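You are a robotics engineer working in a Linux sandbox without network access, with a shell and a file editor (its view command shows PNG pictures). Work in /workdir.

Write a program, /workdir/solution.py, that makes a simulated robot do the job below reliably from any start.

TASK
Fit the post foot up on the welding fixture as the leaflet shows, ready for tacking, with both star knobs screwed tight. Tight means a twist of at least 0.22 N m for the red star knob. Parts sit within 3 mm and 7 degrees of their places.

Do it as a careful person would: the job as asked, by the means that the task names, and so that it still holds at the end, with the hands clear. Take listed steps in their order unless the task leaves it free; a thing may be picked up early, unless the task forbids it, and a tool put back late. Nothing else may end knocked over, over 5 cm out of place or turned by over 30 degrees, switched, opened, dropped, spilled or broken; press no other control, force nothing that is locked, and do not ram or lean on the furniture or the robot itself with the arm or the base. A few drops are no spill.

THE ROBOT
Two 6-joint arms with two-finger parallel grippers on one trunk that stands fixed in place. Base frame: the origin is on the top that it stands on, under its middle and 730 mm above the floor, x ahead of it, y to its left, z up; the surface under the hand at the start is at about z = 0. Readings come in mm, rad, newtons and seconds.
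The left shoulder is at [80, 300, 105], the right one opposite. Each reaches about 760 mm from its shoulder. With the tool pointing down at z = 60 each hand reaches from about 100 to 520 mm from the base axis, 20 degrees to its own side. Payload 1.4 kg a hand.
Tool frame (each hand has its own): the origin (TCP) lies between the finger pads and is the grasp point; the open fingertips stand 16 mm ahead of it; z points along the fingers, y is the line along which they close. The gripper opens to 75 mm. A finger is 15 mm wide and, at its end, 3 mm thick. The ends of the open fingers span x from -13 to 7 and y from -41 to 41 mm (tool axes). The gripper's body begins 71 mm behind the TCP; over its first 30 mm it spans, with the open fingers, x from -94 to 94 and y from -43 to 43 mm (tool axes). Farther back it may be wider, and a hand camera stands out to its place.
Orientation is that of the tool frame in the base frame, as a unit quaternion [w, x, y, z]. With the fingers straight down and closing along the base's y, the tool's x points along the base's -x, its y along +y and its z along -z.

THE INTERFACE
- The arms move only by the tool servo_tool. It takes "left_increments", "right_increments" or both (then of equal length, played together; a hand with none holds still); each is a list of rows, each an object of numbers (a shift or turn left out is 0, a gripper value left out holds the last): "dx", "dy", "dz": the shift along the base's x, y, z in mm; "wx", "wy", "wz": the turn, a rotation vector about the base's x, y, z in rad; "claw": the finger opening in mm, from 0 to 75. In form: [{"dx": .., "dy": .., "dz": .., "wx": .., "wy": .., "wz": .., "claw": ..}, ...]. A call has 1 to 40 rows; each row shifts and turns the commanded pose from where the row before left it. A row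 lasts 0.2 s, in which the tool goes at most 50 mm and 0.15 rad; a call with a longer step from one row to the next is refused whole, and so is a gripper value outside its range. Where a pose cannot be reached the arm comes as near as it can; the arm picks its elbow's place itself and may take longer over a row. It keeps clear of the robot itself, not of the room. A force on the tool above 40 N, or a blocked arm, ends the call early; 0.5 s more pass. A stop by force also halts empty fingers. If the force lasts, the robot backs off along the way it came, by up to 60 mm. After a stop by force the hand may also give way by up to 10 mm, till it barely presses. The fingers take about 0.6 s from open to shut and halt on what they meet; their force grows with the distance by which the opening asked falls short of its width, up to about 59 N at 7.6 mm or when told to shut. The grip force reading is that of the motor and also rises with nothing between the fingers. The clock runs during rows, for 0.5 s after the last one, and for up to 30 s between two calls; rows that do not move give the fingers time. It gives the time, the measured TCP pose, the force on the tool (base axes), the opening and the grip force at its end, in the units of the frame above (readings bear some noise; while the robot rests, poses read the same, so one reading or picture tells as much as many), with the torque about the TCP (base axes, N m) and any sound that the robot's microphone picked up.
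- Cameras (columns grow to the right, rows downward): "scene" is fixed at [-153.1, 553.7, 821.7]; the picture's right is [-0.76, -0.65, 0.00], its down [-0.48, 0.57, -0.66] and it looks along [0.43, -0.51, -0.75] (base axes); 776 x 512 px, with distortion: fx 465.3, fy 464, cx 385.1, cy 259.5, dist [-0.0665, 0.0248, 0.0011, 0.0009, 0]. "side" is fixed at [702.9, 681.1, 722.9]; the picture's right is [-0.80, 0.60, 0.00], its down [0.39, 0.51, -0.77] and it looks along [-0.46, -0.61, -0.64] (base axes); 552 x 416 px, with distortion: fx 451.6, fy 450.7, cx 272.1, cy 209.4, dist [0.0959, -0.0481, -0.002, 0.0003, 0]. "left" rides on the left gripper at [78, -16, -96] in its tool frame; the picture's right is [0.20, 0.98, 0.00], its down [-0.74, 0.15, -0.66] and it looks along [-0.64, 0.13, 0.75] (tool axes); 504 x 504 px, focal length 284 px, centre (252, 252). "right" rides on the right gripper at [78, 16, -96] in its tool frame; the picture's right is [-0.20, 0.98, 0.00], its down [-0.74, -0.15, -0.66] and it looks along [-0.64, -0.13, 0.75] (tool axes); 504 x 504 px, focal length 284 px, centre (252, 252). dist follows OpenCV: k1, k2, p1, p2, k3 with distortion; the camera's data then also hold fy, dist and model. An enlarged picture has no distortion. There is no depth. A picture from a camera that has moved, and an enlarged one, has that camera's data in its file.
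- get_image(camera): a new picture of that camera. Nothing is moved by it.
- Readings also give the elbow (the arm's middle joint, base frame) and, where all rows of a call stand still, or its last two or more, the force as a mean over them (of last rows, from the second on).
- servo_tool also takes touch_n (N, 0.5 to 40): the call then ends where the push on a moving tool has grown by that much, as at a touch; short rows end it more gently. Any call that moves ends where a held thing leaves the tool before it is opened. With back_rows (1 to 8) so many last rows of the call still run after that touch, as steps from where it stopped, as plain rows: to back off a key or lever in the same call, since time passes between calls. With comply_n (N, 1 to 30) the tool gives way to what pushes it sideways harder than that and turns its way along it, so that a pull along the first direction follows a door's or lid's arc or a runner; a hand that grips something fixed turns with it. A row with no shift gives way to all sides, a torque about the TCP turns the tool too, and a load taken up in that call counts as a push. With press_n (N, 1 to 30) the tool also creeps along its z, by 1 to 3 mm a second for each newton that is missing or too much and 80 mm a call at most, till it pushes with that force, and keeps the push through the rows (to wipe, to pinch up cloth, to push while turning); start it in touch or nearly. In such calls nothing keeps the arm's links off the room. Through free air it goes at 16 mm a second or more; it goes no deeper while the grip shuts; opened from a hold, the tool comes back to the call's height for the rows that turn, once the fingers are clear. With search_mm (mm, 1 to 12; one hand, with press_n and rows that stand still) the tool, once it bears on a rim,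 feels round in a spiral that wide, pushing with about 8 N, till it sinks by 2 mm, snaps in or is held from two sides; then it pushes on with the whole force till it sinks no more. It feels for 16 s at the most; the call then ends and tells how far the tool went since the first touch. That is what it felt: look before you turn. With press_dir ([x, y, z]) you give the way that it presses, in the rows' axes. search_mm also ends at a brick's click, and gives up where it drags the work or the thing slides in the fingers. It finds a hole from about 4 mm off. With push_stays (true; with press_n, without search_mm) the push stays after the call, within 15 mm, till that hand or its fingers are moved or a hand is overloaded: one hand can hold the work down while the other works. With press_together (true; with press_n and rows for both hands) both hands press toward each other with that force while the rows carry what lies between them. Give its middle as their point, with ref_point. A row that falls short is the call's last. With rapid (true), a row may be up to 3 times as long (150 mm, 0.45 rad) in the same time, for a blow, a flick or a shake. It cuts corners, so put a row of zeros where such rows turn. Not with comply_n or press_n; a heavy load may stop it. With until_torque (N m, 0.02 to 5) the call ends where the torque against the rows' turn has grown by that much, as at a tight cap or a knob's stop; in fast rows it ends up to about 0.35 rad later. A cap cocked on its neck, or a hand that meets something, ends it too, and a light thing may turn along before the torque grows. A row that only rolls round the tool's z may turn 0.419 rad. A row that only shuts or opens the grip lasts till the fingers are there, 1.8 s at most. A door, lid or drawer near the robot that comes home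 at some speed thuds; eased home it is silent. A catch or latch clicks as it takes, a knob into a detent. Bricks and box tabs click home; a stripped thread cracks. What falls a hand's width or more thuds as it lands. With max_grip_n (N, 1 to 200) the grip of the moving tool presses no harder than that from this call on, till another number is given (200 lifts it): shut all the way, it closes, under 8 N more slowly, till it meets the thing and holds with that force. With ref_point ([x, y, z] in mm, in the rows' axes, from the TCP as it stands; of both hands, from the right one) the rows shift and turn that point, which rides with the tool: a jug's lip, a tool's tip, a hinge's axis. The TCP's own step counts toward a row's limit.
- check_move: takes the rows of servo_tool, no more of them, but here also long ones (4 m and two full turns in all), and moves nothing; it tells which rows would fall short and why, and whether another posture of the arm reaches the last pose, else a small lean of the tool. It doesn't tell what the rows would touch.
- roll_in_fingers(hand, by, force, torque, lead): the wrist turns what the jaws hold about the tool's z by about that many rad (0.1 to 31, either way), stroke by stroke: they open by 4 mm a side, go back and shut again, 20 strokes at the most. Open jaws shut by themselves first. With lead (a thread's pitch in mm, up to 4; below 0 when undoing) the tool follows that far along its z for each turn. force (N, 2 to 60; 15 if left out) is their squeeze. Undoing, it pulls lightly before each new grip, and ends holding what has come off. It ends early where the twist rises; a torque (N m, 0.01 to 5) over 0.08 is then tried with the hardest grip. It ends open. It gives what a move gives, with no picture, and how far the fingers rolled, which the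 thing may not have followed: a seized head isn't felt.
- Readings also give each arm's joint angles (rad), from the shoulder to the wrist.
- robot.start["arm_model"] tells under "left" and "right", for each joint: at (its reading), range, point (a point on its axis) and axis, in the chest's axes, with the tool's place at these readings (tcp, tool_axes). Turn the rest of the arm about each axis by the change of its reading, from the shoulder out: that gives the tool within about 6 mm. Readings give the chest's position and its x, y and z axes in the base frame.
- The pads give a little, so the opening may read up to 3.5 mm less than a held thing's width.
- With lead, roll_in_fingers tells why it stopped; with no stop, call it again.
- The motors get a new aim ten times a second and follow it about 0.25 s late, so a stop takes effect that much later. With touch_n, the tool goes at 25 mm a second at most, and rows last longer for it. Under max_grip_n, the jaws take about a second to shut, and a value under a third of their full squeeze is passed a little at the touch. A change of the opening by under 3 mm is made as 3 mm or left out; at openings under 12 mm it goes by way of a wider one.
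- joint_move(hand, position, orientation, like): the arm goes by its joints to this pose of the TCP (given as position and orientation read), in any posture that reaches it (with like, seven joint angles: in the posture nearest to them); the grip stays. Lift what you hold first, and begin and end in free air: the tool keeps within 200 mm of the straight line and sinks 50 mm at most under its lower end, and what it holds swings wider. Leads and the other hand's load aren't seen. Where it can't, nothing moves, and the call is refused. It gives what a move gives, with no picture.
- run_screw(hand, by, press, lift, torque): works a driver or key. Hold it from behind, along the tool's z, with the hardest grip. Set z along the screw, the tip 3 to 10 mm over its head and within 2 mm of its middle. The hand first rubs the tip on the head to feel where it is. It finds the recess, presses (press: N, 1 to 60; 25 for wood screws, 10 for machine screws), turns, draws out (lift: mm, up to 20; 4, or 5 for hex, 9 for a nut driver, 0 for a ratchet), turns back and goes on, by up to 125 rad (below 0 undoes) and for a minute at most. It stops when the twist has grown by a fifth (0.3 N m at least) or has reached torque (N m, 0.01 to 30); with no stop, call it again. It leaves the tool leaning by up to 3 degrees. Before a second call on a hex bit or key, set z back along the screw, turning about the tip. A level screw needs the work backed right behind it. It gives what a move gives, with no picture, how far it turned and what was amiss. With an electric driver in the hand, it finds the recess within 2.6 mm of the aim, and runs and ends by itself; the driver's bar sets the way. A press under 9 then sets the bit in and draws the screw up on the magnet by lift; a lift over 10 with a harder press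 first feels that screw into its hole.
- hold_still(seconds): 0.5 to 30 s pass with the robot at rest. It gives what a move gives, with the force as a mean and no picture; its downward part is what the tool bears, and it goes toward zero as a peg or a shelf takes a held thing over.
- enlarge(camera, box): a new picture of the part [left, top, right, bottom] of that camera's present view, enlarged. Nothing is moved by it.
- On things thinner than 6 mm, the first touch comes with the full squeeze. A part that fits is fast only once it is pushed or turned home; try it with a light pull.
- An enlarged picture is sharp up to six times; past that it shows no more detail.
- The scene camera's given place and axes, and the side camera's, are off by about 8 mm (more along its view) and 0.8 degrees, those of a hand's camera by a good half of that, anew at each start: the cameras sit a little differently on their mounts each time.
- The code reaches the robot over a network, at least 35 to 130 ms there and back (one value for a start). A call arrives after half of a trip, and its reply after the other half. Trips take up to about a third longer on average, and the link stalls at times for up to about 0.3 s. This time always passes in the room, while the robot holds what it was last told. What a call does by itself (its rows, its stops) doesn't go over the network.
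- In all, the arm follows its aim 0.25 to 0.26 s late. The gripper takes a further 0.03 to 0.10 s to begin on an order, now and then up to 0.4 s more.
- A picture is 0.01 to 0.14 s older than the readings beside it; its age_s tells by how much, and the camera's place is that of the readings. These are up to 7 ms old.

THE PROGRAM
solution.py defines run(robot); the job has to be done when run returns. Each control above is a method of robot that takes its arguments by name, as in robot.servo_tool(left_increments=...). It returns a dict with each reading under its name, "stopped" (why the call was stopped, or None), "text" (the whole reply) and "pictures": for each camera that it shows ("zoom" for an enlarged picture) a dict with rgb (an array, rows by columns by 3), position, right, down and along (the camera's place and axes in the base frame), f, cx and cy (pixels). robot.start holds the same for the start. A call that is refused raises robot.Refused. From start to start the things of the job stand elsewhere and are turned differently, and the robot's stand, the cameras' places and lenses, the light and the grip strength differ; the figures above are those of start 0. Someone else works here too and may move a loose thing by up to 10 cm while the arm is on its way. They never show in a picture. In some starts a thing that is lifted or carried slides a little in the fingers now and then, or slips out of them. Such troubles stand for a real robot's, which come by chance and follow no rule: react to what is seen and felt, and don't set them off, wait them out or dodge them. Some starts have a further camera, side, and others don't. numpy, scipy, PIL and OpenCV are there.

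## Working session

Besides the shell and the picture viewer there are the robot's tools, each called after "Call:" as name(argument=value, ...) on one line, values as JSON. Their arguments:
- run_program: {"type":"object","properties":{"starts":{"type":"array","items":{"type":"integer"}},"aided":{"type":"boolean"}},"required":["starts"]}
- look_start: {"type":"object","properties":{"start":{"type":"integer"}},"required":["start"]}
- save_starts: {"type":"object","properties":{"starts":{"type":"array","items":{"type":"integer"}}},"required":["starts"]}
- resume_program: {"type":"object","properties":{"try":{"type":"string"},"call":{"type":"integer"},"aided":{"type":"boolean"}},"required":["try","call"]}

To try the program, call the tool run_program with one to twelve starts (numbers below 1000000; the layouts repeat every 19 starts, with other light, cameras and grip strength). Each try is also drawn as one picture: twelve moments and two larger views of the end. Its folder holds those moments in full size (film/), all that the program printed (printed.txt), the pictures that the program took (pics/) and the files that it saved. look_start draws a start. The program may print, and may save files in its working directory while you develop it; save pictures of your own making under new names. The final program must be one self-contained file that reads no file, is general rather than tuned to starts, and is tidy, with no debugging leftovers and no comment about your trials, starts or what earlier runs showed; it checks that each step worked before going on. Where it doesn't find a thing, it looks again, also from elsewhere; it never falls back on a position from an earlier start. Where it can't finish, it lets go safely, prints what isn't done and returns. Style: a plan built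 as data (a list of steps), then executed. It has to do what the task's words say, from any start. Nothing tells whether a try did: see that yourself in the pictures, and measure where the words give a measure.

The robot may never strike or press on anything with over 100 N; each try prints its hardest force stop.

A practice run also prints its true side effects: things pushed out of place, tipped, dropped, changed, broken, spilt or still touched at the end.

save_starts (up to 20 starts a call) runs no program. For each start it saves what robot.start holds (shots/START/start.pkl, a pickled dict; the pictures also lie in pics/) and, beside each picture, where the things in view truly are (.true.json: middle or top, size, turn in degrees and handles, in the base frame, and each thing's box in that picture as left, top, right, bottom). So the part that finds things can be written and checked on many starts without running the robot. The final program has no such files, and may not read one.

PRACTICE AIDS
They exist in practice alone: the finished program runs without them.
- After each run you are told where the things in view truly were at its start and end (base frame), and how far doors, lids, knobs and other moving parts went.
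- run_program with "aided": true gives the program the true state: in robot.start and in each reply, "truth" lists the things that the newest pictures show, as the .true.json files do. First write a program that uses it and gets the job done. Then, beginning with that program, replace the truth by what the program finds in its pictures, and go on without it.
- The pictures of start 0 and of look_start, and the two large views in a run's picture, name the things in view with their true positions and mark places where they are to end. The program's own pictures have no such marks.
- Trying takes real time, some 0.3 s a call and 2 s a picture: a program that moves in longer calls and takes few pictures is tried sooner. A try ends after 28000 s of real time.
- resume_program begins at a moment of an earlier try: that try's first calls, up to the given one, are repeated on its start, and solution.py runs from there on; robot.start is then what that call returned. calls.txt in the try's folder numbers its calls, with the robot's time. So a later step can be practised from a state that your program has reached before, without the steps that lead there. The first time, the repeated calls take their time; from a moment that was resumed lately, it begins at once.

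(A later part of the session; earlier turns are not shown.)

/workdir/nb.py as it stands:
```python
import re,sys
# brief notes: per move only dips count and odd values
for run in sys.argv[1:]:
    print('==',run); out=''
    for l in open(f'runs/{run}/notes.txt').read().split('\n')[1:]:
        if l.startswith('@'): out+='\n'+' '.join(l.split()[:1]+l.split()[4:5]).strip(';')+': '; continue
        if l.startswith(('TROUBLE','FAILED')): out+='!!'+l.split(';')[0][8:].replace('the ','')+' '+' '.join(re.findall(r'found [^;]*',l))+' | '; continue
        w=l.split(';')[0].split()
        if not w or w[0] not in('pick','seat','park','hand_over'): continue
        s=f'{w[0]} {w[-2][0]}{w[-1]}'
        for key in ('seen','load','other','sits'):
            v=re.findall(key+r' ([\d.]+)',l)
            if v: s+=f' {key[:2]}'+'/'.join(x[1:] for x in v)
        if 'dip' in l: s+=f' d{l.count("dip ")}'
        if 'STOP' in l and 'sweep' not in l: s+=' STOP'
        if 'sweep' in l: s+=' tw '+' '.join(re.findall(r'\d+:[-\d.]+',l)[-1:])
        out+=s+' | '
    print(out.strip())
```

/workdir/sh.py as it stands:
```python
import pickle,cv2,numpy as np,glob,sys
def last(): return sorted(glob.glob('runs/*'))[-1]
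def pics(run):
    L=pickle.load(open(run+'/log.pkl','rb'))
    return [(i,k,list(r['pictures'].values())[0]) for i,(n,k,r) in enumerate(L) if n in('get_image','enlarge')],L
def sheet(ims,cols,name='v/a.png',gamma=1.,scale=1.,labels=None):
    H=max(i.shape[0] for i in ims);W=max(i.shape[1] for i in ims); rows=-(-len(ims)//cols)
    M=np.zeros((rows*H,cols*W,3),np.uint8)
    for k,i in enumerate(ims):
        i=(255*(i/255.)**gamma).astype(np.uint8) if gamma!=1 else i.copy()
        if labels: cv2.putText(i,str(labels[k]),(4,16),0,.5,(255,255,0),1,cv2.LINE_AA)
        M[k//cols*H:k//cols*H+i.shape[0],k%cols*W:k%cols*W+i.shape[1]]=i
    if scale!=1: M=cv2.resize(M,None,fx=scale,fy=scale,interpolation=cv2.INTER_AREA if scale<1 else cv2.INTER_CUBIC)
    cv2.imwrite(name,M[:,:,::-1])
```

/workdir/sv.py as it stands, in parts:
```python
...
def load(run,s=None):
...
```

Call:
run_program(starts=[20,21,22,23,24,27,28,30,33,34], aided=true)

```text
start 20: the program ran to its end; ended at 1577 s after 550 calls; force stops 0; side effects: none; picture: runs/039_start20/film.png
truly, at the start (base frame, mm): slotted sole plate middle [420.0, -320.0, 18.0], turned -90.0 degrees; crown plate middle [420.0, -460.0, 17.0], turned -90.0 degrees; socket pipe middle [449.0, -160.0, 43.0], turned -118.0 degrees; rest bar middle [147.0, 328.0, 14.0], turned 152.0 degrees; locating pin middle [181.0, -4.0, 24.0], turned -81.0 degrees; heel post middle [531.0, 271.0, 21.0], turned 177.0 degrees; clamp strap middle [427.0, 91.0, 8.0], turned 62.0 degrees; gusset plate middle [272.0, -479.0, 31.0], turned -90.0 degrees; cheek plate middle [272.0, -330.0, 40.0], turned -90.0 degrees; web plate middle [272.0, -408.0, 36.0], turned -90.0 degrees; rest bar middle [140.0, 105.0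, 14.0], turned 32.0 degrees; locating pin middle [333.0, 117.0, 24.0], turned 31.0 degrees; heel post middle [478.0, 97.0, 21.0], turned 153.0 degrees; clamp strap middle [446.0, -45.0, 6.0], turned 114.0 degrees; gusset plate middle [328.0, -479.0, 31.0], turned -90.0 degrees; cheek plate middle [328.0, -330.0, 40.0], turned -90.0 degrees
truly, at the end (base frame, mm): slotted sole plate middle [306.0, -64.0, 42.0], turned -90.0 degrees; crown plate middle [306.0, -64.0, 99.0], turned 91.0 degrees; socket pipe middle [306.0, -64.0, 88.0], turned -87.0 degrees; rest bar middle [305.0, -35.0, 24.0], turned -90.0 degrees; locating pin middle [305.0, -125.0, 35.0], turned -66.0 degrees; heel post middle [305.0, 55.0, 32.0], turned 87.0 degrees; clamp strap middle [304.0, 34.0, 52.0], turned 89.0 degrees; gusset plate middle [306.0, -98.0, 58.0], turned -89.0 degrees; cheek plate middle [290.0, -64.0, 67.0], turned 91.0 degrees; web plate middle [305.0, -81.0, 75.0], turned 1.0 degrees; rest bar middle [305.0, -95.0, 25.0], turned -90.0 degrees; locating pin middle [305.0, -5.0, 35.0], turned 33.0 degrees; heel post middle [305.0, -185.0, 32.0], turned 107.0 degrees; clamp strap middle [306.0, -164.0, 52.0], turned -91.0 degrees; gusset plate middle [306.0, -30.0, 58.0], turned 90.0 degrees; cheek plate middle [321.0, -64.0, 67.0], turned 91.0 degrees

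start 21: the program ran to its end; ended at 1814 s after 625 calls; force stops 1, the hardest at 40 N; side effects: none; picture: runs/039_start21/film.png
truly, at the start (base frame, mm): slotted sole plate middle [420.0, -420.0, 18.0], turned -90.0 degrees; crown plate middle [424.0, -555.0, 17.0], turned -89.0 degrees; socket pipe middle [507.0, -164.0, 43.0], turned -97.0 degrees; rest bar middle [487.0, 96.0, 14.0], turned 41.0 degrees; locating pin middle [190.0, 242.0, 24.0], turned 152.0 degrees; heel post middle [427.0, 279.0, 21.0], turned 147.0 degrees; clamp strap middle [185.0, -3.0, 6.0], turned -30.0 degrees; gusset plate middle [272.0, -579.0, 31.0], turned -90.0 degrees; cheek plate middle [272.0, -430.0, 40.0], turned -90.0 degrees; web plate middle [272.0, -508.0, 36.0], turned -90.0 degrees; rest bar middle [140.0, -111.0, 14.0], turned 154.0 degrees; locating pin middle [398.0, 336.0, 24.0], turned -141.0 degrees; heel post middle [104.0, 40.0, 21.0], turned 171.0 degrees; clamp strap middle [136.0, 124.0, 6.0], turned -4.0 degrees; gusset plate middle [328.0, -579.0, 31.0], turned -90.0 degrees; cheek plate middle [328.0, -430.0, 40.0], turned -90.0 degrees
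truly, at the end (base frame, mm): slotted sole plate middle [306.0, -165.0, 42.0], turned 90.0 degrees; crown plate middle [305.0, -165.0, 99.0], turned 91.0 degrees; socket pipe middle [305.0, -165.0, 88.0], turned -82.0 degrees; rest bar middle [305.0, -135.0, 24.0], turned 90.0 degrees; locating pin middle [305.0, -225.0, 35.0], turned 101.0 degrees; heel post middle [305.0, -45.0, 32.0], turned 56.0 degrees; clamp strap middle [306.0, -263.0, 52.0], turned -90.0 degrees; gusset plate middle [306.0, -199.0, 58.0], turned -90.0 degrees; cheek plate middle [290.0, -165.0, 67.0], turned 90.0 degrees; web plate middle [305.0, -182.0, 75.0], turned -180.0 degrees; rest bar middle [305.0, -195.0, 25.0], turned 90.0 degrees; locating pin middle [305.0, -105.0, 35.0], turned 124.0 degrees; heel post middle [305.0, -285.0, 32.0], turned 36.0 degrees; clamp strap middle [306.0, -66.0, 52.0], turned 90.0 degrees; gusset plate middle [305.0, -130.0, 58.0], turned 91.0 degrees; cheek plate middle [320.0, -165.0, 67.0], turned 90.0 degrees

start 22: the program ran to its end; ended at 1621 s after 561 calls; force stops 0; side effects: none; picture: runs/039_start22/film.png
truly, at the start (base frame, mm): slotted sole plate middle [370.0, -70.0, 18.0], turned -90.0 degrees; crown plate middle [371.0, -208.0, 17.0], turned -86.0 degrees; socket pipe middle [348.0, 94.0, 43.0], turned -59.0 degrees; rest bar middle [428.0, 346.0, 14.0], turned -17.0 degrees; locating pin middle [83.0, 500.0, 24.0], turned 79.0 degrees; heel post middle [470.0, 588.0, 21.0], turned -78.0 degrees; clamp strap middle [332.0, 541.0, 8.0], turned -113.0 degrees; gusset plate middle [222.0, -229.0, 31.0], turned -90.0 degrees; cheek plate middle [222.0, -80.0, 40.0], turned -90.0 degrees; web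 plate middle [222.0, -158.0, 36.0], turned -90.0 degrees; rest bar middle [160.0, 554.0, 17.0], turned 81.0 degrees; locating pin middle [423.0, 564.0, 24.0], turned -130.0 degrees; heel post middle [412.0, 513.0, 21.0], turned -7.0 degrees; clamp strap middle [125.0, 408.0, 6.0], turned -22.0 degrees; gusset plate middle [278.0, -229.0, 31.0], turned -90.0 degrees; cheek plate middle [278.0, -80.0, 40.0], turned -90.0 degrees
truly, at the end (base frame, mm): slotted sole plate middle [255.0, 184.0, 42.0], turned -89.0 degrees; crown plate middle [254.0, 185.0, 99.0], turned -88.0 degrees; socket pipe middle [254.0, 185.0, 88.0], turned -57.0 degrees; rest bar middle [255.0, 155.0, 25.0], turned -90.0 degrees; locating pin middle [255.0, 125.0, 35.0], turned -124.0 degrees; heel post middle [255.0, 305.0, 32.0], turned -124.0 degrees; clamp strap middle [256.0, 283.0, 52.0], turned 90.0 degrees; gusset plate middle [255.0, 150.0, 58.0], turned -89.0 degrees; cheek plate middle [240.0, 184.0, 67.0], turned -89.0 degrees; web plate middle [255.0, 168.0, 75.0], turned 1.0 degrees; rest bar middle [255.0, 215.0, 24.0], turned 90.0 degrees; locating pin middle [255.0, 245.0, 35.0], turned 101.0 degrees; heel post middle [255.0, 65.0, 32.0], turned -111.0 degrees; clamp strap middle [256.0, 86.0, 52.0], turned -92.0 degrees; gusset plate middle [255.0, 219.0, 58.0], turned 91.0 degrees; cheek plate middle [270.0, 184.0, 67.0], turned -89.0 degrees

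start 23: the program ran to its end; ended at 1654 s after 596 calls; force stops 0; side effects: none; picture: runs/039_start23/film.png
truly, at the start (base frame, mm): slotted sole plate middle [420.0, -170.0, 18.0], turned -90.0 degrees; crown plate middle [413.0, -310.0, 17.0], turned -88.0 degrees; socket pipe middle [466.0, 102.0, 43.0], turned -110.0 degrees; rest bar middle [551.0, 391.0, 14.0], turned 4.0 degrees; locating pin middle [499.0, 460.0, 24.0], turned -163.0 degrees; heel post middle [165.0, 341.0, 21.0], turned -16.0 degrees; clamp strap middle [167.0, 271.0, 6.0], turned -92.0 degrees; gusset plate middle [272.0, -329.0, 31.0], turned -90.0 degrees; cheek plate middle [272.0, -180.0, 40.0], turned -90.0 degrees; web plate middle [272.0, -258.0, 36.0], turned -90.0 degrees; rest bar middle [571.0, 318.0, 14.0], turned -88.0 degrees; locating pin middle [311.0, 600.0, 24.0], turned -142.0 degrees; heel post middle [226.0, 415.0, 21.0], turned -55.0 degrees; clamp strap middle [330.0, 298.0, 8.0], turned 19.0 degrees; gusset plate middle [328.0, -329.0, 31.0], turned -90.0 degrees; cheek plate middle [328.0, -180.0, 40.0], turned -90.0 degrees
truly, at the end (base frame, mm): slotted sole plate middle [305.0, 85.0, 42.0], turned -90.0 degrees; crown plate middle [304.0, 86.0, 99.0], turned 91.0 degrees; socket pipe middle [304.0, 86.0, 88.0], turned -124.0 degrees; rest bar middle [305.0, 115.0, 24.0], turned -90.0 degrees; locating pin middle [305.0, 25.0, 35.0], turned 93.0 degrees; heel post middle [305.0, -35.0, 32.0], turned 133.0 degrees; clamp strap middle [306.0, -13.0, 52.0], turned -91.0 degrees; gusset plate middle [305.0, 51.0, 58.0], turned -90.0 degrees; cheek plate middle [290.0, 86.0, 67.0], turned -90.0 degrees; web plate middle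 [305.0, 69.0, 75.0], turned 1.0 degrees; rest bar middle [305.0, 55.0, 25.0], turned -90.0 degrees; locating pin middle [305.0, 145.0, 35.0], turned 82.0 degrees; heel post middle [305.0, 205.0, 32.0], turned -143.0 degrees; clamp strap middle [305.0, 184.0, 52.0], turned 93.0 degrees; gusset plate middle [305.0, 120.0, 58.0], turned 91.0 degrees; cheek plate middle [320.0, 86.0, 67.0], turned -90.0 degrees

start 24: the program ran to its end; ended at 1700 s after 607 calls; force stops 0; side effects: none; picture: runs/039_start24/film.png
truly, at the start (base frame, mm): slotted sole plate middle [420.0, -420.0, 18.0], turned -90.0 degrees; crown plate middle [420.0, -560.0, 17.0], turned -90.0 degrees; socket pipe middle [473.0, -139.0, 43.0], turned -96.0 degrees; rest bar middle [381.0, 300.0, 14.0], turned 54.0 degrees; locating pin middle [96.0, 95.0, 24.0], turned -121.0 degrees; heel post middle [276.0, 325.0, 21.0], turned -127.0 degrees; clamp strap middle [421.0, 196.0, 10.0], turned -8.0 degrees; gusset plate middle [272.0, -579.0, 31.0], turned -90.0 degrees; cheek plate middle [272.0, -430.0, 40.0], turned -90.0 degrees; web plate middle [272.0, -508.0, 36.0], turned -90.0 degrees; rest bar middle [110.0, 26.0, 14.0], turned -116.0 degrees; locating pin middle [88.0, -106.0, 24.0], turned 78.0 degrees; heel post middle [443.0, -76.0, 21.0], turned 58.0 degrees; clamp strap middle [487.0, 6.0, 6.0], turned -78.0 degrees; gusset plate middle [328.0, -579.0, 31.0], turned -90.0 degrees; cheek plate middle [328.0, -430.0, 40.0], turned -90.0 degrees
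truly, at the end (base frame, mm): slotted sole plate middle [305.0, -164.0, 42.0], turned 91.0 degrees; crown plate middle [305.0, -164.0, 99.0], turned 91.0 degrees; socket pipe middle [305.0, -164.0, 88.0], turned -81.0 degrees; rest bar middle [305.0, -135.0, 24.0], turned -90.0 degrees; locating pin middle [305.0, -105.0, 35.0], turned -122.0 degrees; heel post middle [305.0, -45.0, 32.0], turned 113.0 degrees; clamp strap middle [306.0, -67.0, 52.0], turned 89.0 degrees; gusset plate middle [306.0, -198.0, 58.0], turned -89.0 degrees; cheek plate middle [290.0, -165.0, 67.0], turned 91.0 degrees; web plate middle [305.0, -181.0, 75.0], turned -179.0 degrees; rest bar middle [305.0, -195.0, 25.0], turned -90.0 degrees; locating pin middle [305.0, -225.0, 35.0], turned 102.0 degrees; heel post middle [305.0, -285.0, 32.0], turned -47.0 degrees; clamp strap middle [306.0, -263.0, 52.0], turned -90.0 degrees; gusset plate middle [305.0, -130.0, 58.0], turned 90.0 degrees; cheek plate middle [320.0, -164.0, 67.0], turned 91.0 degrees

start 27: the program ran to its end; ended at 3846 s after 1167 calls; force stops 0; side effects: none; picture: runs/039_start27/film.png
truly, at the start (base frame, mm): slotted sole plate middle [420.0, -320.0, 18.0], turned -90.0 degrees; crown plate middle [424.0, -459.0, 17.0], turned -93.0 degrees; socket pipe middle [450.0, -173.0, 43.0], turned -60.0 degrees; rest bar middle [445.0, 142.0, 8.0], turned 178.0 degrees; locating pin middle [194.0, 235.0, 24.0], turned 173.0 degrees; heel post middle [104.0, 112.0, 21.0], turned 152.0 degrees; clamp strap middle [470.0, 323.0, 6.0], turned -33.0 degrees; gusset plate middle [272.0, -479.0, 31.0], turned -90.0 degrees; cheek plate middle [272.0, -330.0, 40.0], turned -90.0 degrees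; web plate middle [272.0, -408.0, 36.0], turned -90.0 degrees; rest bar middle [556.0, 270.0, 14.0], turned 169.0 degrees; locating pin middle [387.0, 190.0, 24.0], turned -131.0 degrees; heel post middle [394.0, 408.0, 21.0], turned 21.0 degrees; clamp strap middle [490.0, 46.0, 6.0], turned 98.0 degrees; gusset plate middle [328.0, -479.0, 31.0], turned -90.0 degrees; cheek plate middle [328.0, -330.0, 40.0], turned -90.0 degrees
truly, at the end (base frame, mm): slotted sole plate middle [306.0, -64.0, 42.0], turned -89.0 degrees; crown plate middle [305.0, -64.0, 99.0], turned 90.0 degrees; socket pipe middle [305.0, -63.0, 88.0], turned -45.0 degrees; rest bar middle [305.0, -95.0, 25.0], turned 90.0 degrees; locating pin middle [305.0, -5.0, 35.0], turned 34.0 degrees; heel post middle [305.0, -185.0, 32.0], turned 92.0 degrees; clamp strap middle [306.0, 35.0, 52.0], turned 90.0 degrees; gusset plate middle [306.0, -98.0, 58.0], turned -89.0 degrees; cheek plate middle [290.0, -64.0, 67.0], turned 91.0 degrees; web plate middle [305.0, -81.0, 75.0], turned 0.0 degrees; rest bar middle [305.0, -35.0, 24.0], turned 90.0 degrees; locating pin middle [305.0, -125.0, 35.0], turned 169.0 degrees; heel post middle [305.0, 55.0, 32.0], turned -84.0 degrees; clamp strap middle [306.0, -164.0, 52.0], turned -90.0 degrees; gusset plate middle [305.0, -29.0, 58.0], turned 90.0 degrees; cheek plate middle [320.0, -63.0, 67.0], turned 91.0 degrees
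FAILED 18 no socket pipe was found

start 28: the program ran to its end; ended at 2851 s after 829 calls; force stops 0; side effects: none; picture: runs/039_start28/film.png
truly, at the start (base frame, mm): slotted sole plate middle [420.0, -420.0, 18.0], turned -90.0 degrees; crown plate middle [416.0, -566.0, 17.0], turned -93.0 degrees; socket pipe middle [476.0, -223.0, 43.0], turned -104.0 degrees; rest bar middle [389.0, 154.0, 15.0], turned 175.0 degrees; locating pin middle [460.0, 336.0, 24.0], turned 98.0 degrees; heel post middle [111.0, -178.0, 21.0], turned -157.0 degrees; clamp strap middle [488.0, 76.0, 6.0], turned -13.0 degrees; cheek plate middle [272.0, -430.0, 40.0], turned -90.0 degrees; web plate middle [272.0, -508.0, 36.0], turned -90.0 degrees; rest bar middle [187.0, 50.0, 14.0], turned -102.0 degrees; locating pin middle [112.0, 107.0, 24.0], turned -87.0 degrees; heel post middle [433.0, -160.0, 21.0], turned 141.0 degrees; clamp strap middle [454.0, 201.0, 6.0], turned -63.0 degrees; gusset plate middle [328.0, -579.0, 31.0], turned -90.0 degrees; cheek plate middle [328.0, -430.0, 40.0], turned -90.0 degrees; web plate middle [328.0, -508.0, 36.0], turned -90.0 degrees
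truly, at the end (base frame, mm): slotted sole plate middle [306.0, -164.0, 42.0], turned 90.0 degrees; crown plate middle [416.0, -566.0, 17.0], turned -93.0 degrees; socket pipe middle [476.0, -223.0, 43.0], turned -104.0 degrees; rest bar middle [305.0, -135.0, 24.0], turned 90.0 degrees; locating pin middle [305.0, -105.0, 35.0], turned 12.0 degrees; heel post middle [305.0, -285.0, 32.0], turned 51.0 degrees; clamp strap middle [306.0, -265.0, 52.0], turned -91.0 degrees; gusset plate middle [305.0, -198.0, 58.0], turned -90.0 degrees; cheek plate middle [290.0, -165.0, 67.0], turned 90.0 degrees; web plate middle [221.0, -500.0, 3.0], turned 4.0 degrees; rest bar middle [305.0, -195.0, 25.0], turned 90.0 degrees; locating pin middle [305.0, -225.0, 35.0], turned -79.0 degrees; heel post middle [305.0, -45.0, 32.0], turned -176.0 degrees; clamp strap middle [306.0, -65.0, 52.0], turned 90.0 degrees; gusset plate middle [306.0, -130.0, 58.0], turned 90.0 degrees; cheek plate middle [320.0, -165.0, 67.0], turned 90.0 degrees
FAILED 16 there is no way to move the web plate

start 30: the program ran to its end; ended at 1805 s after 621 calls; force stops 0; side effects: none; picture: runs/039_start30/film.png
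truly, at the start (base frame, mm): slotted sole plate middle [420.0, -420.0, 18.0], turned -90.0 degrees; crown plate middle [420.0, -560.0, 17.0], turned -90.0 degrees; socket pipe middle [513.0, -156.0, 43.0], turned -84.0 degrees; rest bar middle [124.0, 139.0, 14.0], turned -145.0 degrees; locating pin middle [404.0, 281.0, 10.0], turned 81.0 degrees; heel post middle [442.0, -35.0, 21.0], turned 136.0 degrees; clamp strap middle [153.0, 322.0, 6.0], turned -76.0 degrees; cheek plate middle [272.0, -430.0, 40.0], turned -90.0 degrees; web plate middle [272.0, -508.0, 36.0], turned -90.0 degrees; rest bar middle [511.0, 205.0, 14.0], turned 121.0 degrees; locating pin middle [500.0, -91.0, 24.0], turned 180.0 degrees; heel post middle [186.0, 32.0, 21.0], turned -82.0 degrees; clamp strap middle [145.0, -31.0, 6.0], turned 65.0 degrees; gusset plate middle [328.0, -579.0, 31.0], turned -90.0 degrees; cheek plate middle [328.0, -430.0, 40.0], turned -90.0 degrees; web plate middle [328.0, -508.0, 36.0], turned -90.0 degrees
truly, at the end (base frame, mm): slotted sole plate middle [305.0, -164.0, 42.0], turned 91.0 degrees; crown plate middle [305.0, -165.0, 99.0], turned 91.0 degrees; socket pipe middle [305.0, -165.0, 88.0], turned -69.0 degrees; rest bar middle [305.0, -195.0, 25.0], turned 90.0 degrees; locating pin middle [305.0, -105.0, 35.0], turned -175.0 degrees; heel post middle [305.0, -285.0, 32.0], turned 44.0 degrees; clamp strap middle [306.0, -66.0, 52.0], turned 91.0 degrees; gusset plate middle [306.0, -198.0, 58.0], turned -90.0 degrees; cheek plate middle [290.0, -164.0, 67.0], turned 91.0 degrees; web plate middle [305.0, -181.0, 75.0], turned 1.0 degrees; rest bar middle [305.0, -135.0, 24.0], turned 90.0 degrees; locating pin middle [305.0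, -225.0, 35.0], turned -124.0 degrees; heel post middle [305.0, -45.0, 32.0], turned -82.0 degrees; clamp strap middle [306.0, -264.0, 52.0], turned -90.0 degrees; gusset plate middle [305.0, -130.0, 58.0], turned 92.0 degrees; cheek plate middle [320.0, -164.0, 67.0], turned 91.0 degrees

start 33: the program ran to its end; ended at 1724 s after 615 calls; force stops 0; side effects: none; picture: runs/039_start33/film.png
truly, at the start (base frame, mm): slotted sole plate middle [420.0, -70.0, 18.0], turned -90.0 degrees; crown plate middle [420.0, -210.0, 17.0], turned -90.0 degrees; socket pipe middle [421.0, 153.0, 43.0], turned -93.0 degrees; rest bar middle [388.0, 688.0, 14.0], turned -138.0 degrees; locating pin middle [433.0, 612.0, 24.0], turned -65.0 degrees; heel post middle [257.0, 373.0, 21.0], turned 175.0 degrees; clamp strap middle [470.0, 360.0, 6.0], turned 94.0 degrees; gusset plate middle [272.0, -229.0, 31.0], turned -90.0 degrees; cheek plate middle [272.0, -80.0, 40.0], turned -90.0 degrees; web plate middle [272.0, -158.0, 36.0], turned -90.0 degrees; rest bar middle [178.0, 386.0, 14.0], turned 155.0 degrees; locating pin middle [367.0, 438.0, 24.0], turned 159.0 degrees; heel post middle [530.0, 490.0, 21.0], turned -142.0 degrees; clamp strap middle [172.0, 671.0, 6.0], turned 154.0 degrees; gusset plate middle [328.0, -229.0, 31.0], turned -90.0 degrees; cheek plate middle [328.0, -80.0, 40.0], turned -90.0 degrees
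truly, at the end (base frame, mm): slotted sole plate middle [306.0, 186.0, 42.0], turned -90.0 degrees; crown plate middle [305.0, 187.0, 99.0], turned -89.0 degrees; socket pipe middle [305.0, 187.0, 88.0], turned -107.0 degrees; rest bar middle [305.0, 215.0, 24.0], turned -90.0 degrees; locating pin middle [305.0, 245.0, 35.0], turned -123.0 degrees; heel post middle [305.0, 65.0, 32.0], turned 27.0 degrees; clamp strap middle [305.0, 86.0, 52.0], turned -89.0 degrees; gusset plate middle [306.0, 152.0, 58.0], turned -89.0 degrees; cheek plate middle [290.0, 186.0, 67.0], turned -89.0 degrees; web plate middle [306.0, 169.0, 75.0], turned -179.0 degrees; rest bar middle [305.0, 155.0, 25.0], turned 90.0 degrees; locating pin middle [305.0, 125.0, 35.0], turned 56.0 degrees; heel post middle [305.0, 305.0, 32.0], turned 54.0 degrees; clamp strap middle [305.0, 284.0, 52.0], turned 91.0 degrees; gusset plate middle [306.0, 220.0, 58.0], turned 91.0 degrees; cheek plate middle [321.0, 186.0, 67.0], turned -89.0 degrees

start 34: the program ran to its end; ended at 3883 s after 1120 calls; force stops 0; side effects: none; picture: runs/039_start34/film.png
truly, at the start (base frame, mm): slotted sole plate middle [420.0, -220.0, 18.0], turned -90.0 degrees; crown plate middle [420.0, -360.0, 17.0], turned -90.0 degrees; socket pipe middle [430.0, -24.0, 43.0], turned -68.0 degrees; rest bar middle [363.0, 529.0, 14.0], turned -174.0 degrees; locating pin middle [167.0, 5.0, 24.0], turned 127.0 degrees; heel post middle [215.0, 126.0, 21.0], turned -56.0 degrees; clamp strap middle [468.0, 278.0, 6.0], turned 112.0 degrees; gusset plate middle [272.0, -379.0, 31.0], turned -90.0 degrees; cheek plate middle [272.0, -230.0, 40.0], turned -90.0 degrees; web plate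 middle [272.0, -308.0, 36.0], turned -90.0 degrees; rest bar middle [263.0, 215.0, 16.0], turned -91.0 degrees; locating pin middle [227.0, 244.0, 10.0], turned -63.0 degrees; heel post middle [456.0, 233.0, 10.0], turned 113.0 degrees; clamp strap middle [510.0, 454.0, 6.0], turned 11.0 degrees; gusset plate middle [328.0, -379.0, 31.0], turned -90.0 degrees; cheek plate middle [328.0, -230.0, 40.0], turned -90.0 degrees
truly, at the end (base frame, mm): slotted sole plate middle [305.0, 35.0, 42.0], turned -89.0 degrees; crown plate middle [305.0, 36.0, 99.0], turned 91.0 degrees; socket pipe middle [305.0, 37.0, 89.0], turned -67.0 degrees; rest bar middle [305.0, 65.0, 24.0], turned 90.0 degrees; locating pin middle [305.0, -25.0, 35.0], turned 147.0 degrees; heel post middle [305.0, -85.0, 32.0], turned 63.0 degrees; clamp strap middle [306.0, -64.0, 52.0], turned -92.0 degrees; gusset plate middle [306.0, 1.0, 58.0], turned -90.0 degrees; cheek plate middle [290.0, 35.0, 67.0], turned -89.0 degrees; web plate middle [305.0, 18.0, 75.0], turned 1.0 degrees; rest bar middle [305.0, 5.0, 25.0], turned -90.0 degrees; locating pin middle [305.0, 95.0, 35.0], turned 77.0 degrees; heel post middle [305.0, 155.0, 32.0], turned -94.0 degrees; clamp strap middle [306.0, 134.0, 52.0], turned 89.0 degrees; gusset plate middle [305.0, 69.0, 58.0], turned 91.0 degrees; web plate middle [305.0, 52.0, 75.0], turned 1.0 degrees
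FAILED 18 no socket pipe was found
```

```bash
cd /workdir; python3 nb.py 039_start27 039_start34 039_start28
```

```text
== 039_start27
@0 419: pick l8.5 se.75 | park l6.4 lo.7 si.85 d1 | pick r1.4 se.75 | seat r0.2 lo.57 si.7 d2 | 
@1 514: pick l13.0 se.69 | hand_over l11.6 lo.74 ot.85/.85 | seat r0.2 lo.69 si.75 d2 | 
@2 617: pick l1.4 se.78 | seat l0.2 lo.68 si.72 d2 | 
@3 666: pick r1.5 se.88 | seat r0.2 lo.73 si.82 d2 | 
@4 720: pick l2.1 se.77 | seat l0.5 STOP | !!left arm was stopped in row 13 (left hand): held thing left tool found locating pin [189. 195.  10.] 0.0 | pick l12.0 se.76 | park l7.2 lo.8 si.88 d2 | pick r2.3 se.78 | seat r0.2 lo.6 si.77 d2 | 
@5 874: pick l3.0 se.76 | seat l0.9 lo.69 si.73 d1 | 
@6 916: pick r1.2 se.8 | seat r0.2 lo.77 si.75 d2 | 
@7 968: pick l7.7 se.96 | park l6.2 lo.9 si.92 | pick r1.8 se.94 | seat r0.3 lo.82 si.87 d2 | 
@8 1060: pick r3.1 se.94 | seat r0.6 lo.88 si.89 d1 | 
@9 1116: pick r2.0 se.79 | seat r0.4 lo.69 si.69 d2 tw 2213:0.48 | 
@10 1307: pick r1.5 se.78 | seat r0.2 lo.69 si.73 d2 tw 2180:0.61 | 
@11 1494: pick r1.0 se.76 | seat r0.3 lo.64 si.69 d2 | 
@12 1535: pick r2.3 se.85 | seat r0.4 lo.69 si.76 d2 | 
@13 1577: pick r1.2 se.81 | seat r0.2 lo.7 si.62 d2 | 
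@14 1629: pick r1.2 se.83 | seat r0.2 lo.71 si.63 d4 | 
@15 1688: pick r1.3 se.85 | seat r0.3 lo.71 si.63 d1 | 
@16 1730: pick r1.6 se.82 | seat r0.6 lo.74 si.71 d1 | 
@17 1770: pick r1.7 se.86 | seat r0.6 lo.81 si.83 d3 | 
@18 1821: pick r2.3 se.77 | seat r0.6 lo.82 si.65 d1 | !!socket pipe does not sit in its place  | !!no socket pipe was found  | !!no socket pipe was found  | !!no socket pipe was found  | !!8 no socket pipe was found  | 
@19 3837:
== 039_start34
@0 485: pick l1.5 se.74 | seat l0.2 lo.65 si.65 d2 | 
@1 530: pick l5.3 se.69 | seat l0.3 lo.6 si.68 d2 | 
@2 568: pick l16.5 se.62 | hand_over l13.8 lo.54 ot.7/.68 | seat r0.7 lo.56 si.63 d1 | 
@3 690: pick r1.8 se.82 | seat r0.2 lo.74 si.77 d1 | 
@4 751: pick l7.8 se.73 | seat l0.9 lo.74 si.81 d2 | 
@5 809: pick r2.0 se.74 | seat r0.5 lo.52 si.67 d1 | 
@6 855: pick r1.3 se.73 | seat r0.3 lo.74 si.76 d1 | 
@7 903: pick l8.0 se.9 | park l6.3 lo.7 si.8 | pick l1.8 se.9 | seat l0.2 lo.83 si.86 d2 | 
@8 1012: pick l2.5 se.89 | seat l0.5 lo.77 si.81 d1 | 
@9 1076: pick l2.7 se.85 | seat l0.3 lo.74 si.67 d1 tw 2208:0.59 | 
@10 1253: pick l6.9 se.69 | park l5.6 lo.56 si.61 | pick r1.5 se.73 | seat r0.3 lo.65 si.7 d2 tw 2177:0.58 | 
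@11 1498: pick r1.2 se.75 | seat r0.3 lo.54 si.65 d8 | 
@12 1565: pick r1.3 se.8 | seat r0.2 lo.52 si.62 d2 | 
@13 1605: pick r1.4 se.72 | seat r0.4 lo.66 si.64 d3 | 
@14 1658: pick r1.3 se.69 | seat r0.3 lo.67 si.62 d3 | 
@15 1700: pick r1.8 se.65 | seat r0.7 lo.74 si.61 d1 | 
@16 1744: pick r2.0 se.75 | seat r1.1 lo.72 si.68 d1 | 
@17 1786: pick r2.0 se.72 | seat r0.9 lo.74 si.78 d1 | 
@18 1836: pick l2.5 se.86 | seat l0.6 lo.81 si.85 d6 | !!socket pipe does not sit in its place found socket pipe [ 413. -340.   33.] 0.1 | pick r4.0 se.34 | !!socket pipe is not where it was  | !!no socket pipe was found found socket pipe [ 416. -362.   30.] 0.02 | pick r4.3 se.11 | !!socket pipe is not where it was found socket pipe [ 421. -358.   24.] -0.0 | pick r4.7 se.25 | !!socket pipe is not where it was  | !!no socket pipe was found  | !!8 no socket pipe was found  | 
@19 3876:
== 039_start28
@0 463: pick l14.0 se.79 | !!left hand missed rest bar found rest bar [399. 140.  13.] -1.0 | pick l14.0 se.78 | !!left hand missed rest bar found rest bar [400. 142.  16.] -1.0 | pick l14.5 se.8 | hand_over l11.5 lo.24 | !!rest bar does not show in left hand  | hand_over l11.3 lo.14 | !!rest bar does not show in left hand found rest bar [156. -46.  13.] -1.0 | pick l13.5 se.67 | hand_over l11.8 lo.61 ot.87/.94 | seat r0.3 lo.74 si.78 d4 | 
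@1 906: pick r1.4 se.74 | seat r0.2 lo.6 si.74 d2 | 
@2 960: pick r1.4 se.76 | seat r0.2 lo.58 si.77 d2 | 
@3 995: pick r1.8 se.76 | seat r0.2 lo.73 si.82 d1 | 
@4 1032: pick l3.0 se.84 | seat l0.9 lo.63 si.74 d3 | 
@5 1086: pick r2.0 se.78 | seat r0.5 lo.58 si.63 d2 | 
@6 1147: pick r1.2 se.74 | seat r0.2 lo.76 si.75 d2 | 
@7 1203: pick l7.7 se.95 | park l6.2 lo.86 si.88 | pick r1.7 se.87 | seat r0.2 lo.77 si.87 d2 | 
@8 1300: pick l8.1 se.95 | park l6.2 lo.91 si.91 | pick r1.7 se.9 | seat r0.2 lo.83 si.81 d3 | 
@9 1399: pick r1.5 se.71 | seat r0.2 lo.61 si.69 d2 tw 2221:0.54 | 
@10 1583: pick r1.4 se.71 | seat r0.2 lo.7 si.73 d1 tw 2170:0.51 | 
@11 1747: pick r1.0 se.67 | seat r0.2 lo.57 si.62 d4 | 
@12 1797: pick r1.0 se.67 | seat r0.3 lo.71 si.65 d4 | 
@13 1848: pick r1.1 se.71 | seat r0.2 lo.65 si.59 d2 | 
@14 1892: pick r1.1 se.66 | seat r0.2 lo.7 si.61 d3 | 
@15 1945: pick r1.3 se.68 | seat r0.3 lo.69 si.61 d1 | 
@16 1986: pick r1.4 se.83 | seat r0.3 STOP | !!right arm was stopped in row 17 (right hand): held thing left tool found web plate [ 221. -508.   12.] -0.01 | pick r21.2 se.67 | !!right hand missed web plate found web plate [ 206. -507.    2.] 0.0 | !!there is no way to move web plate found web plate [ 205. -507.    2.] -0.0 | !!there is no way to move web plate found web plate [ 376. -503.   47.] 0.49 | pick r3.2 se.58 | !!right hand missed web plate found web plate [ 205. -507.    2.] -0.0 | !!there is no way to move web plate found web plate [ 205. -506.    3.] 0.0 | !!there is no way to move web plate found web plate [ 205. -507.    3.] 0.0 | !!there is no way to move web plate found web plate [ 205. -508.    2.] -0.0 | !!there is no way to move web plate found web plate [ 205. -507.    2.] -0.0 | !!there is no way to move web plate found web plate [ 381.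 -457.   30.] 0.09 | pick r8.4 se.71 | !!right hand missed web plate found web plate [ 207. -507.    3.] -0.0 | !!there is no way to move web plate  | !!6 there is no way to move web plate  | 
@19 2839:
```

```bash
cd /workdir; for s in 20 21 22 23 24 30 33; do echo $s $(grep -c TROUBLE runs/039_start$s/notes.txt) $(grep -h TROUBLE runs/039_start$s/notes.txt | cut -d';' -f1 | cut -c9-) $(grep -o "OTHER [.0-9]*\|PEGS UP" runs/039_start$s/notes.txt); done; cat fs.py
```

```text
20 0 OTHER 0.7 OTHER 0.65
21 3 the right hand missed the locating pin the right arm was stopped in row 11 (right hand): the force on the tool passed its limit at 40 N (the readings are from after the stop) the star knob does not sit in its place
22 0 OTHER 0.82
23 0 OTHER 0.87
24 1 the left arm fell short of its aim OTHER 0.71
30 1 the locating pin is not where it was OTHER 0.85 OTHER 0.6
33 1 the left hand missed the rest bar OTHER 0.71 OTHER 0.67
from sh import *
run=sys.argv[1] if sys.argv[1]!='-' else last(); ids=eval(sys.argv[2]); sz=int(sys.argv[3]) if len(sys.argv)>3 else 336
sheet([cv2.resize(cv2.imread(f'{run}/fit{i:03d}.jpg')[:,:,::-1],(sz,sz),interpolation=cv2.INTER_AREA) for i in ids],min(len(ids),1344//sz),labels=list(ids))
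```

```bash
cd /workdir; for s in 27 34; do sed -n '/^@18/,$p' runs/039_start$s/notes.txt | head -4 | cut -c1-900; done; echo; grep -B1 "does not sit" runs/039_start21/notes.txt | cut -c1-3000 | sed 's/[0-9]*:[-0-9.]*\/[0-9]*\( \[[^]]*\]\)\?; //g'; grep -h -o "sits [^;]*" runs/03[79]_start*/notes.txt | wc -l; for r in runs/03[479]_start*; do sed -n '/^@18/,$p' $r/notes.txt | grep -o "sits [^;]*" | head -1; done
```

```text
@18 call 642 t 1821 cpu 94; 
pick socket pipe right 2.3; seen 0.77 704 [3.2 -2.2 0.0 0.0 -0.1 0.0]; #111; grip -0.8 [-0.1 -0.0 -1.6 -0.4 -0.1 -0.4]; 
seat socket pipe right 0.6; bear 0.8 3059; bear 0.66 2785; narrow/wide 0.82 0.82; load 0.82 1020 [1.2 -0.0 -0.9 0.2 0.0 0.1]; #112; #113; dip [0. 0.] [-0.8 -0.1 -9. ] -9.0; down -0.0 [-0.2 -0.6 -1.4]; bear 0.71 2509; bear 0.61 3349; sits 0.65 771 [-2.0 -1.9 0.1 -1.6 1.1 -0.0]; #114; #115; 
TROUBLE the socket pipe does not sit in its place; bear 0.71 2470; bear 0.61 3424; sits 0.66 774 [-1.8 -1.9 0.0 -1.5 1.0 -0.0]; #116; #117; patch 91 [357. 123.   9.] pipe 0.03; patch 104 [ 414. -243.   13.] pipe 0.2; patch 49 [302. 163.  22.] pipe -0.03; patch 15 [ 400. -186.    9.] pipe -0.11; patch 31 [ 261. -273.    9.] pipe 0.12; patch 28 [ 308. -325.   27.] pipe 0.17; patch 17 [ 268. -316.   27.] pipe 0.19; patch 7 [ 328. -262.    9.] pipe 0.04; patch 8 [ 293. -285.   13.] pipe 0.09; closer rests socket pipe [303. -66. 111.] 0.28 -0.02; closer tumbles socket pipe [303. -66. 111.] 0.28 -0.01; #118; #119; closer rests socket pipe [ 414. -243.   13.] 0.58 0.23; closer tumbles socket pipe [ 414. -243.   13.] 0.58 0.23; #120; #121; closer rests socket pipe [ 268. -316.   27.] 0.5 0.11; closer tumbles socket pipe [ 268. -316.   27.] 0.5 0.11; #122; #123; closer rests socket pipe [ 308. -3
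@18 call 624 t 1836 cpu 100; 
pick socket pipe left 2.5; seen 0.86 733 [0.1 -0.9 2.7 -0.0 0.1 -0.0] OTHER 0.75; #105; grip -0.9 [-0.1 -0.1 -0.6 0.5 0.7 0.0]; 
seat socket pipe left 0.6; bear 0.78 3007; bear 0.7 3767; narrow/wide 0.81 0.81; load 0.81 920 [-1.1 -0.2 0.9 0.2 0.1 0.1]; #106; #107; dip [0. 0.] [-2.4 -6.4  0.1] 0.1; dip [0. 0.] [-0.6  0.6  0.3] 0.3; dip [ 0.25 -0.25] [-0.6  0.7  0.2] 0.2; dip [ 0.25 -0.25] [-0.6  0.5  0.1] 0.1; dip [ 0.25 -0.25] [ 2.5 -1.5  0.4] 0.4; dip [ 0.25 -0.25] [-1.6 -1.9 -6.9] -6.9; down 3.4 [-0.5  0.2 -1.8]; bear 0.69 2525; bear 0.63 3912; sits 0.85 1031 [0.9 2.5 0.6 2.0 -0.5 0.0]; #108; #109; 
TROUBLE the socket pipe does not sit in its place; bear 0.68 2416; bear 0.64 3983; sits 0.84 1022 [1.0 2.6 0.6 2.1 -0.5 0.0]; #110; #111; patch 230 [ 417. -180.   20.] pipe 0.5; closer rests socket pipe [ 417. -180.   20.] 0.54 0.12; closer tumbles socket pipe [ 417. -180.   20.] 0.52 0.11; #112; #113; patch 197 [69. -6.  9.] pipe 0.15; patch 56 [534. 207.   9.] pipe -0.1; patch 28 [ 443. -189.    9.] pipe -0.26; patch 21 [ 302. -221.   27.] pipe -0.03; patch 43 [321. 405.  29.] pipe 0.22; patch 34 [-27.  61.   9.] pipe -0.1; patch 14 [273. 396.  29.] pipe -0.11; closer rests socket pipe [311.  35. 111.] 0.22 -0.15; closer tumbles socket pipe [311.  35. 111.] 0.34 -0.14; #114; #115; closer rests socket pipe [321. 405.  29.] 0.47 -0.23; closer tumbles socket pipe [321. 405.  29.] 0.29 -0.17; #116; #117; closer rests socket pipe [69. -6.  9.] 0.37 0.04; closer tumbles socket pipe [69. -6. 

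park star knob right 5.5; bear 0.94 225; bear 0.94 157; narrow/wide 0.53 0.53; load 0.53 794 [0.6 -0.3 -1.3 0.4 -0.5 -0.1]; #57; #58; down 2.0 [-1.1 -2.2 -0.4]; bear 0.9 119; bear 0.98 81; sits 0.39 777 [-0.9 3.3 1.9 -0.4 -0.7 -0.2]; #59; #60; 
TROUBLE the star knob does not sit in its place; patch 123 [125. -47.   9.] knob 0.73; found star knob [128. -41.  11.] 1.0; 
387
sits 0.68 713 [-0.2 -0.4 -0.1 -0.1 -0.2 0.0]
sits 0.82 1048 [-1.0 -2.0 -0.1 -1.6 0.4 -0.0]
sits 0.68 648 [0.3 -0.1 0.2 0.0 -0.3 -0.0]
sits 0.68 650 [0.4 -0.3 -0.2 0.1 0.1 -0.0]
sits 0.68 700 [0.1 0.0 0.1 0.0 0.1 0.0]
sits 0.74 891 [-0.3 0.3 0.2 0.6 -0.4 -0.0]
sits 0.69 658 [0.4 1.8 -0.2 0.8 -0.4 -0.0]
sits 0.71 749 [1.1 -1.1 0.1 -0.4 -0.7 -0.0]
sits 0.68 608 [-1.0 -0.8 0.1 -0.2 0.3 0.0]
sits 0.71 690 [1.4 -1.6 -0.3 -0.4 -1.1 -0.0]
sits 0.76 881 [-2.2 1.8 -0.0 0.9 1.2 0.0]
sits 0.68 656 [-1.5 -0.2 -0.1 -0.1 0.5 -0.0]
sits 0.73 720 [1.0 1.0 -0.1 0.3 -0.1 0.0]
sits 0.69 633 [-0.2 0.5 -0.1 0.2 0.1 -0.0]
sits 0.68 728 [0.6 0.1 0.4 -0.2 -0.6 -0.0]
sits 0.66 636 [0.2 -0.3 -0.4 -0.7 0.1 -0.0]
sits 0.75 759 [-1.1 0.1 -0.1 0.1 0.4 -0.0]
sits 0.65 771 [-2.0 -1.9 0.1 -1.6 1.1 -0.0]
sits 0.71 614 [-1.0 -0.5 -0.0 0.1 0.3 -0.0]
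sits 0.72 769 [-0.4 -0.1 0.3 -0.0 -0.4 -0.0]
sits 0.85 1031 [0.9 2.5 0.6 2.0 -0.5 0.0]
```

```bash
cd /workdir; python3 fs.py runs/039_start27 "[112,113,114,115]" 448; cp v/a.png v/b.png; python3 fs.py runs/039_start34 "[106,107,108,109]" 448; python3 - <<'EOF'
import pickle
for s in (27,34):
    L=pickle.load(open(f'runs/039_start{s}/log.pkl','rb'))
    last=None
    for n,k,r in L:
        for t in r.get('truth') or []:
            if 'pipe' in str(t.get('name',t)): last=t
    print(last)
print(L[-1][2].keys())
EOF
```

```text
{'name': 'socket pipe', 'centre': [305.0, -63.0, 88.0], 'size': [21.0, 21.0, 85.0], 'yaw': -45.0, 'tilt': 0, 'foot_top_z': [46.0, 131.0]}
{'name': 'socket pipe', 'centre': [305.0, 37.0, 89.0], 'size': [21.0, 21.0, 85.0], 'yaw': -67.0, 'tilt': 1, 'foot_top_z': [46.0, 131.0]}
dict_keys(['stopped', 'text', 'clock', 'left_position', 'left_orientation', 'left_contact_force', 'left_moment', 'left_gripper_width', 'left_finger_force', 'left_joint angles', 'left_elbow', 'right_position', 'right_orientation', 'right_contact_force', 'right_moment', 'right_gripper_width', 'right_finger_force', 'right_joint angles', 'right_elbow', "left joints allow a turn about the tool's z of", 'chest position', 'chest axes', 'truth'])
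```

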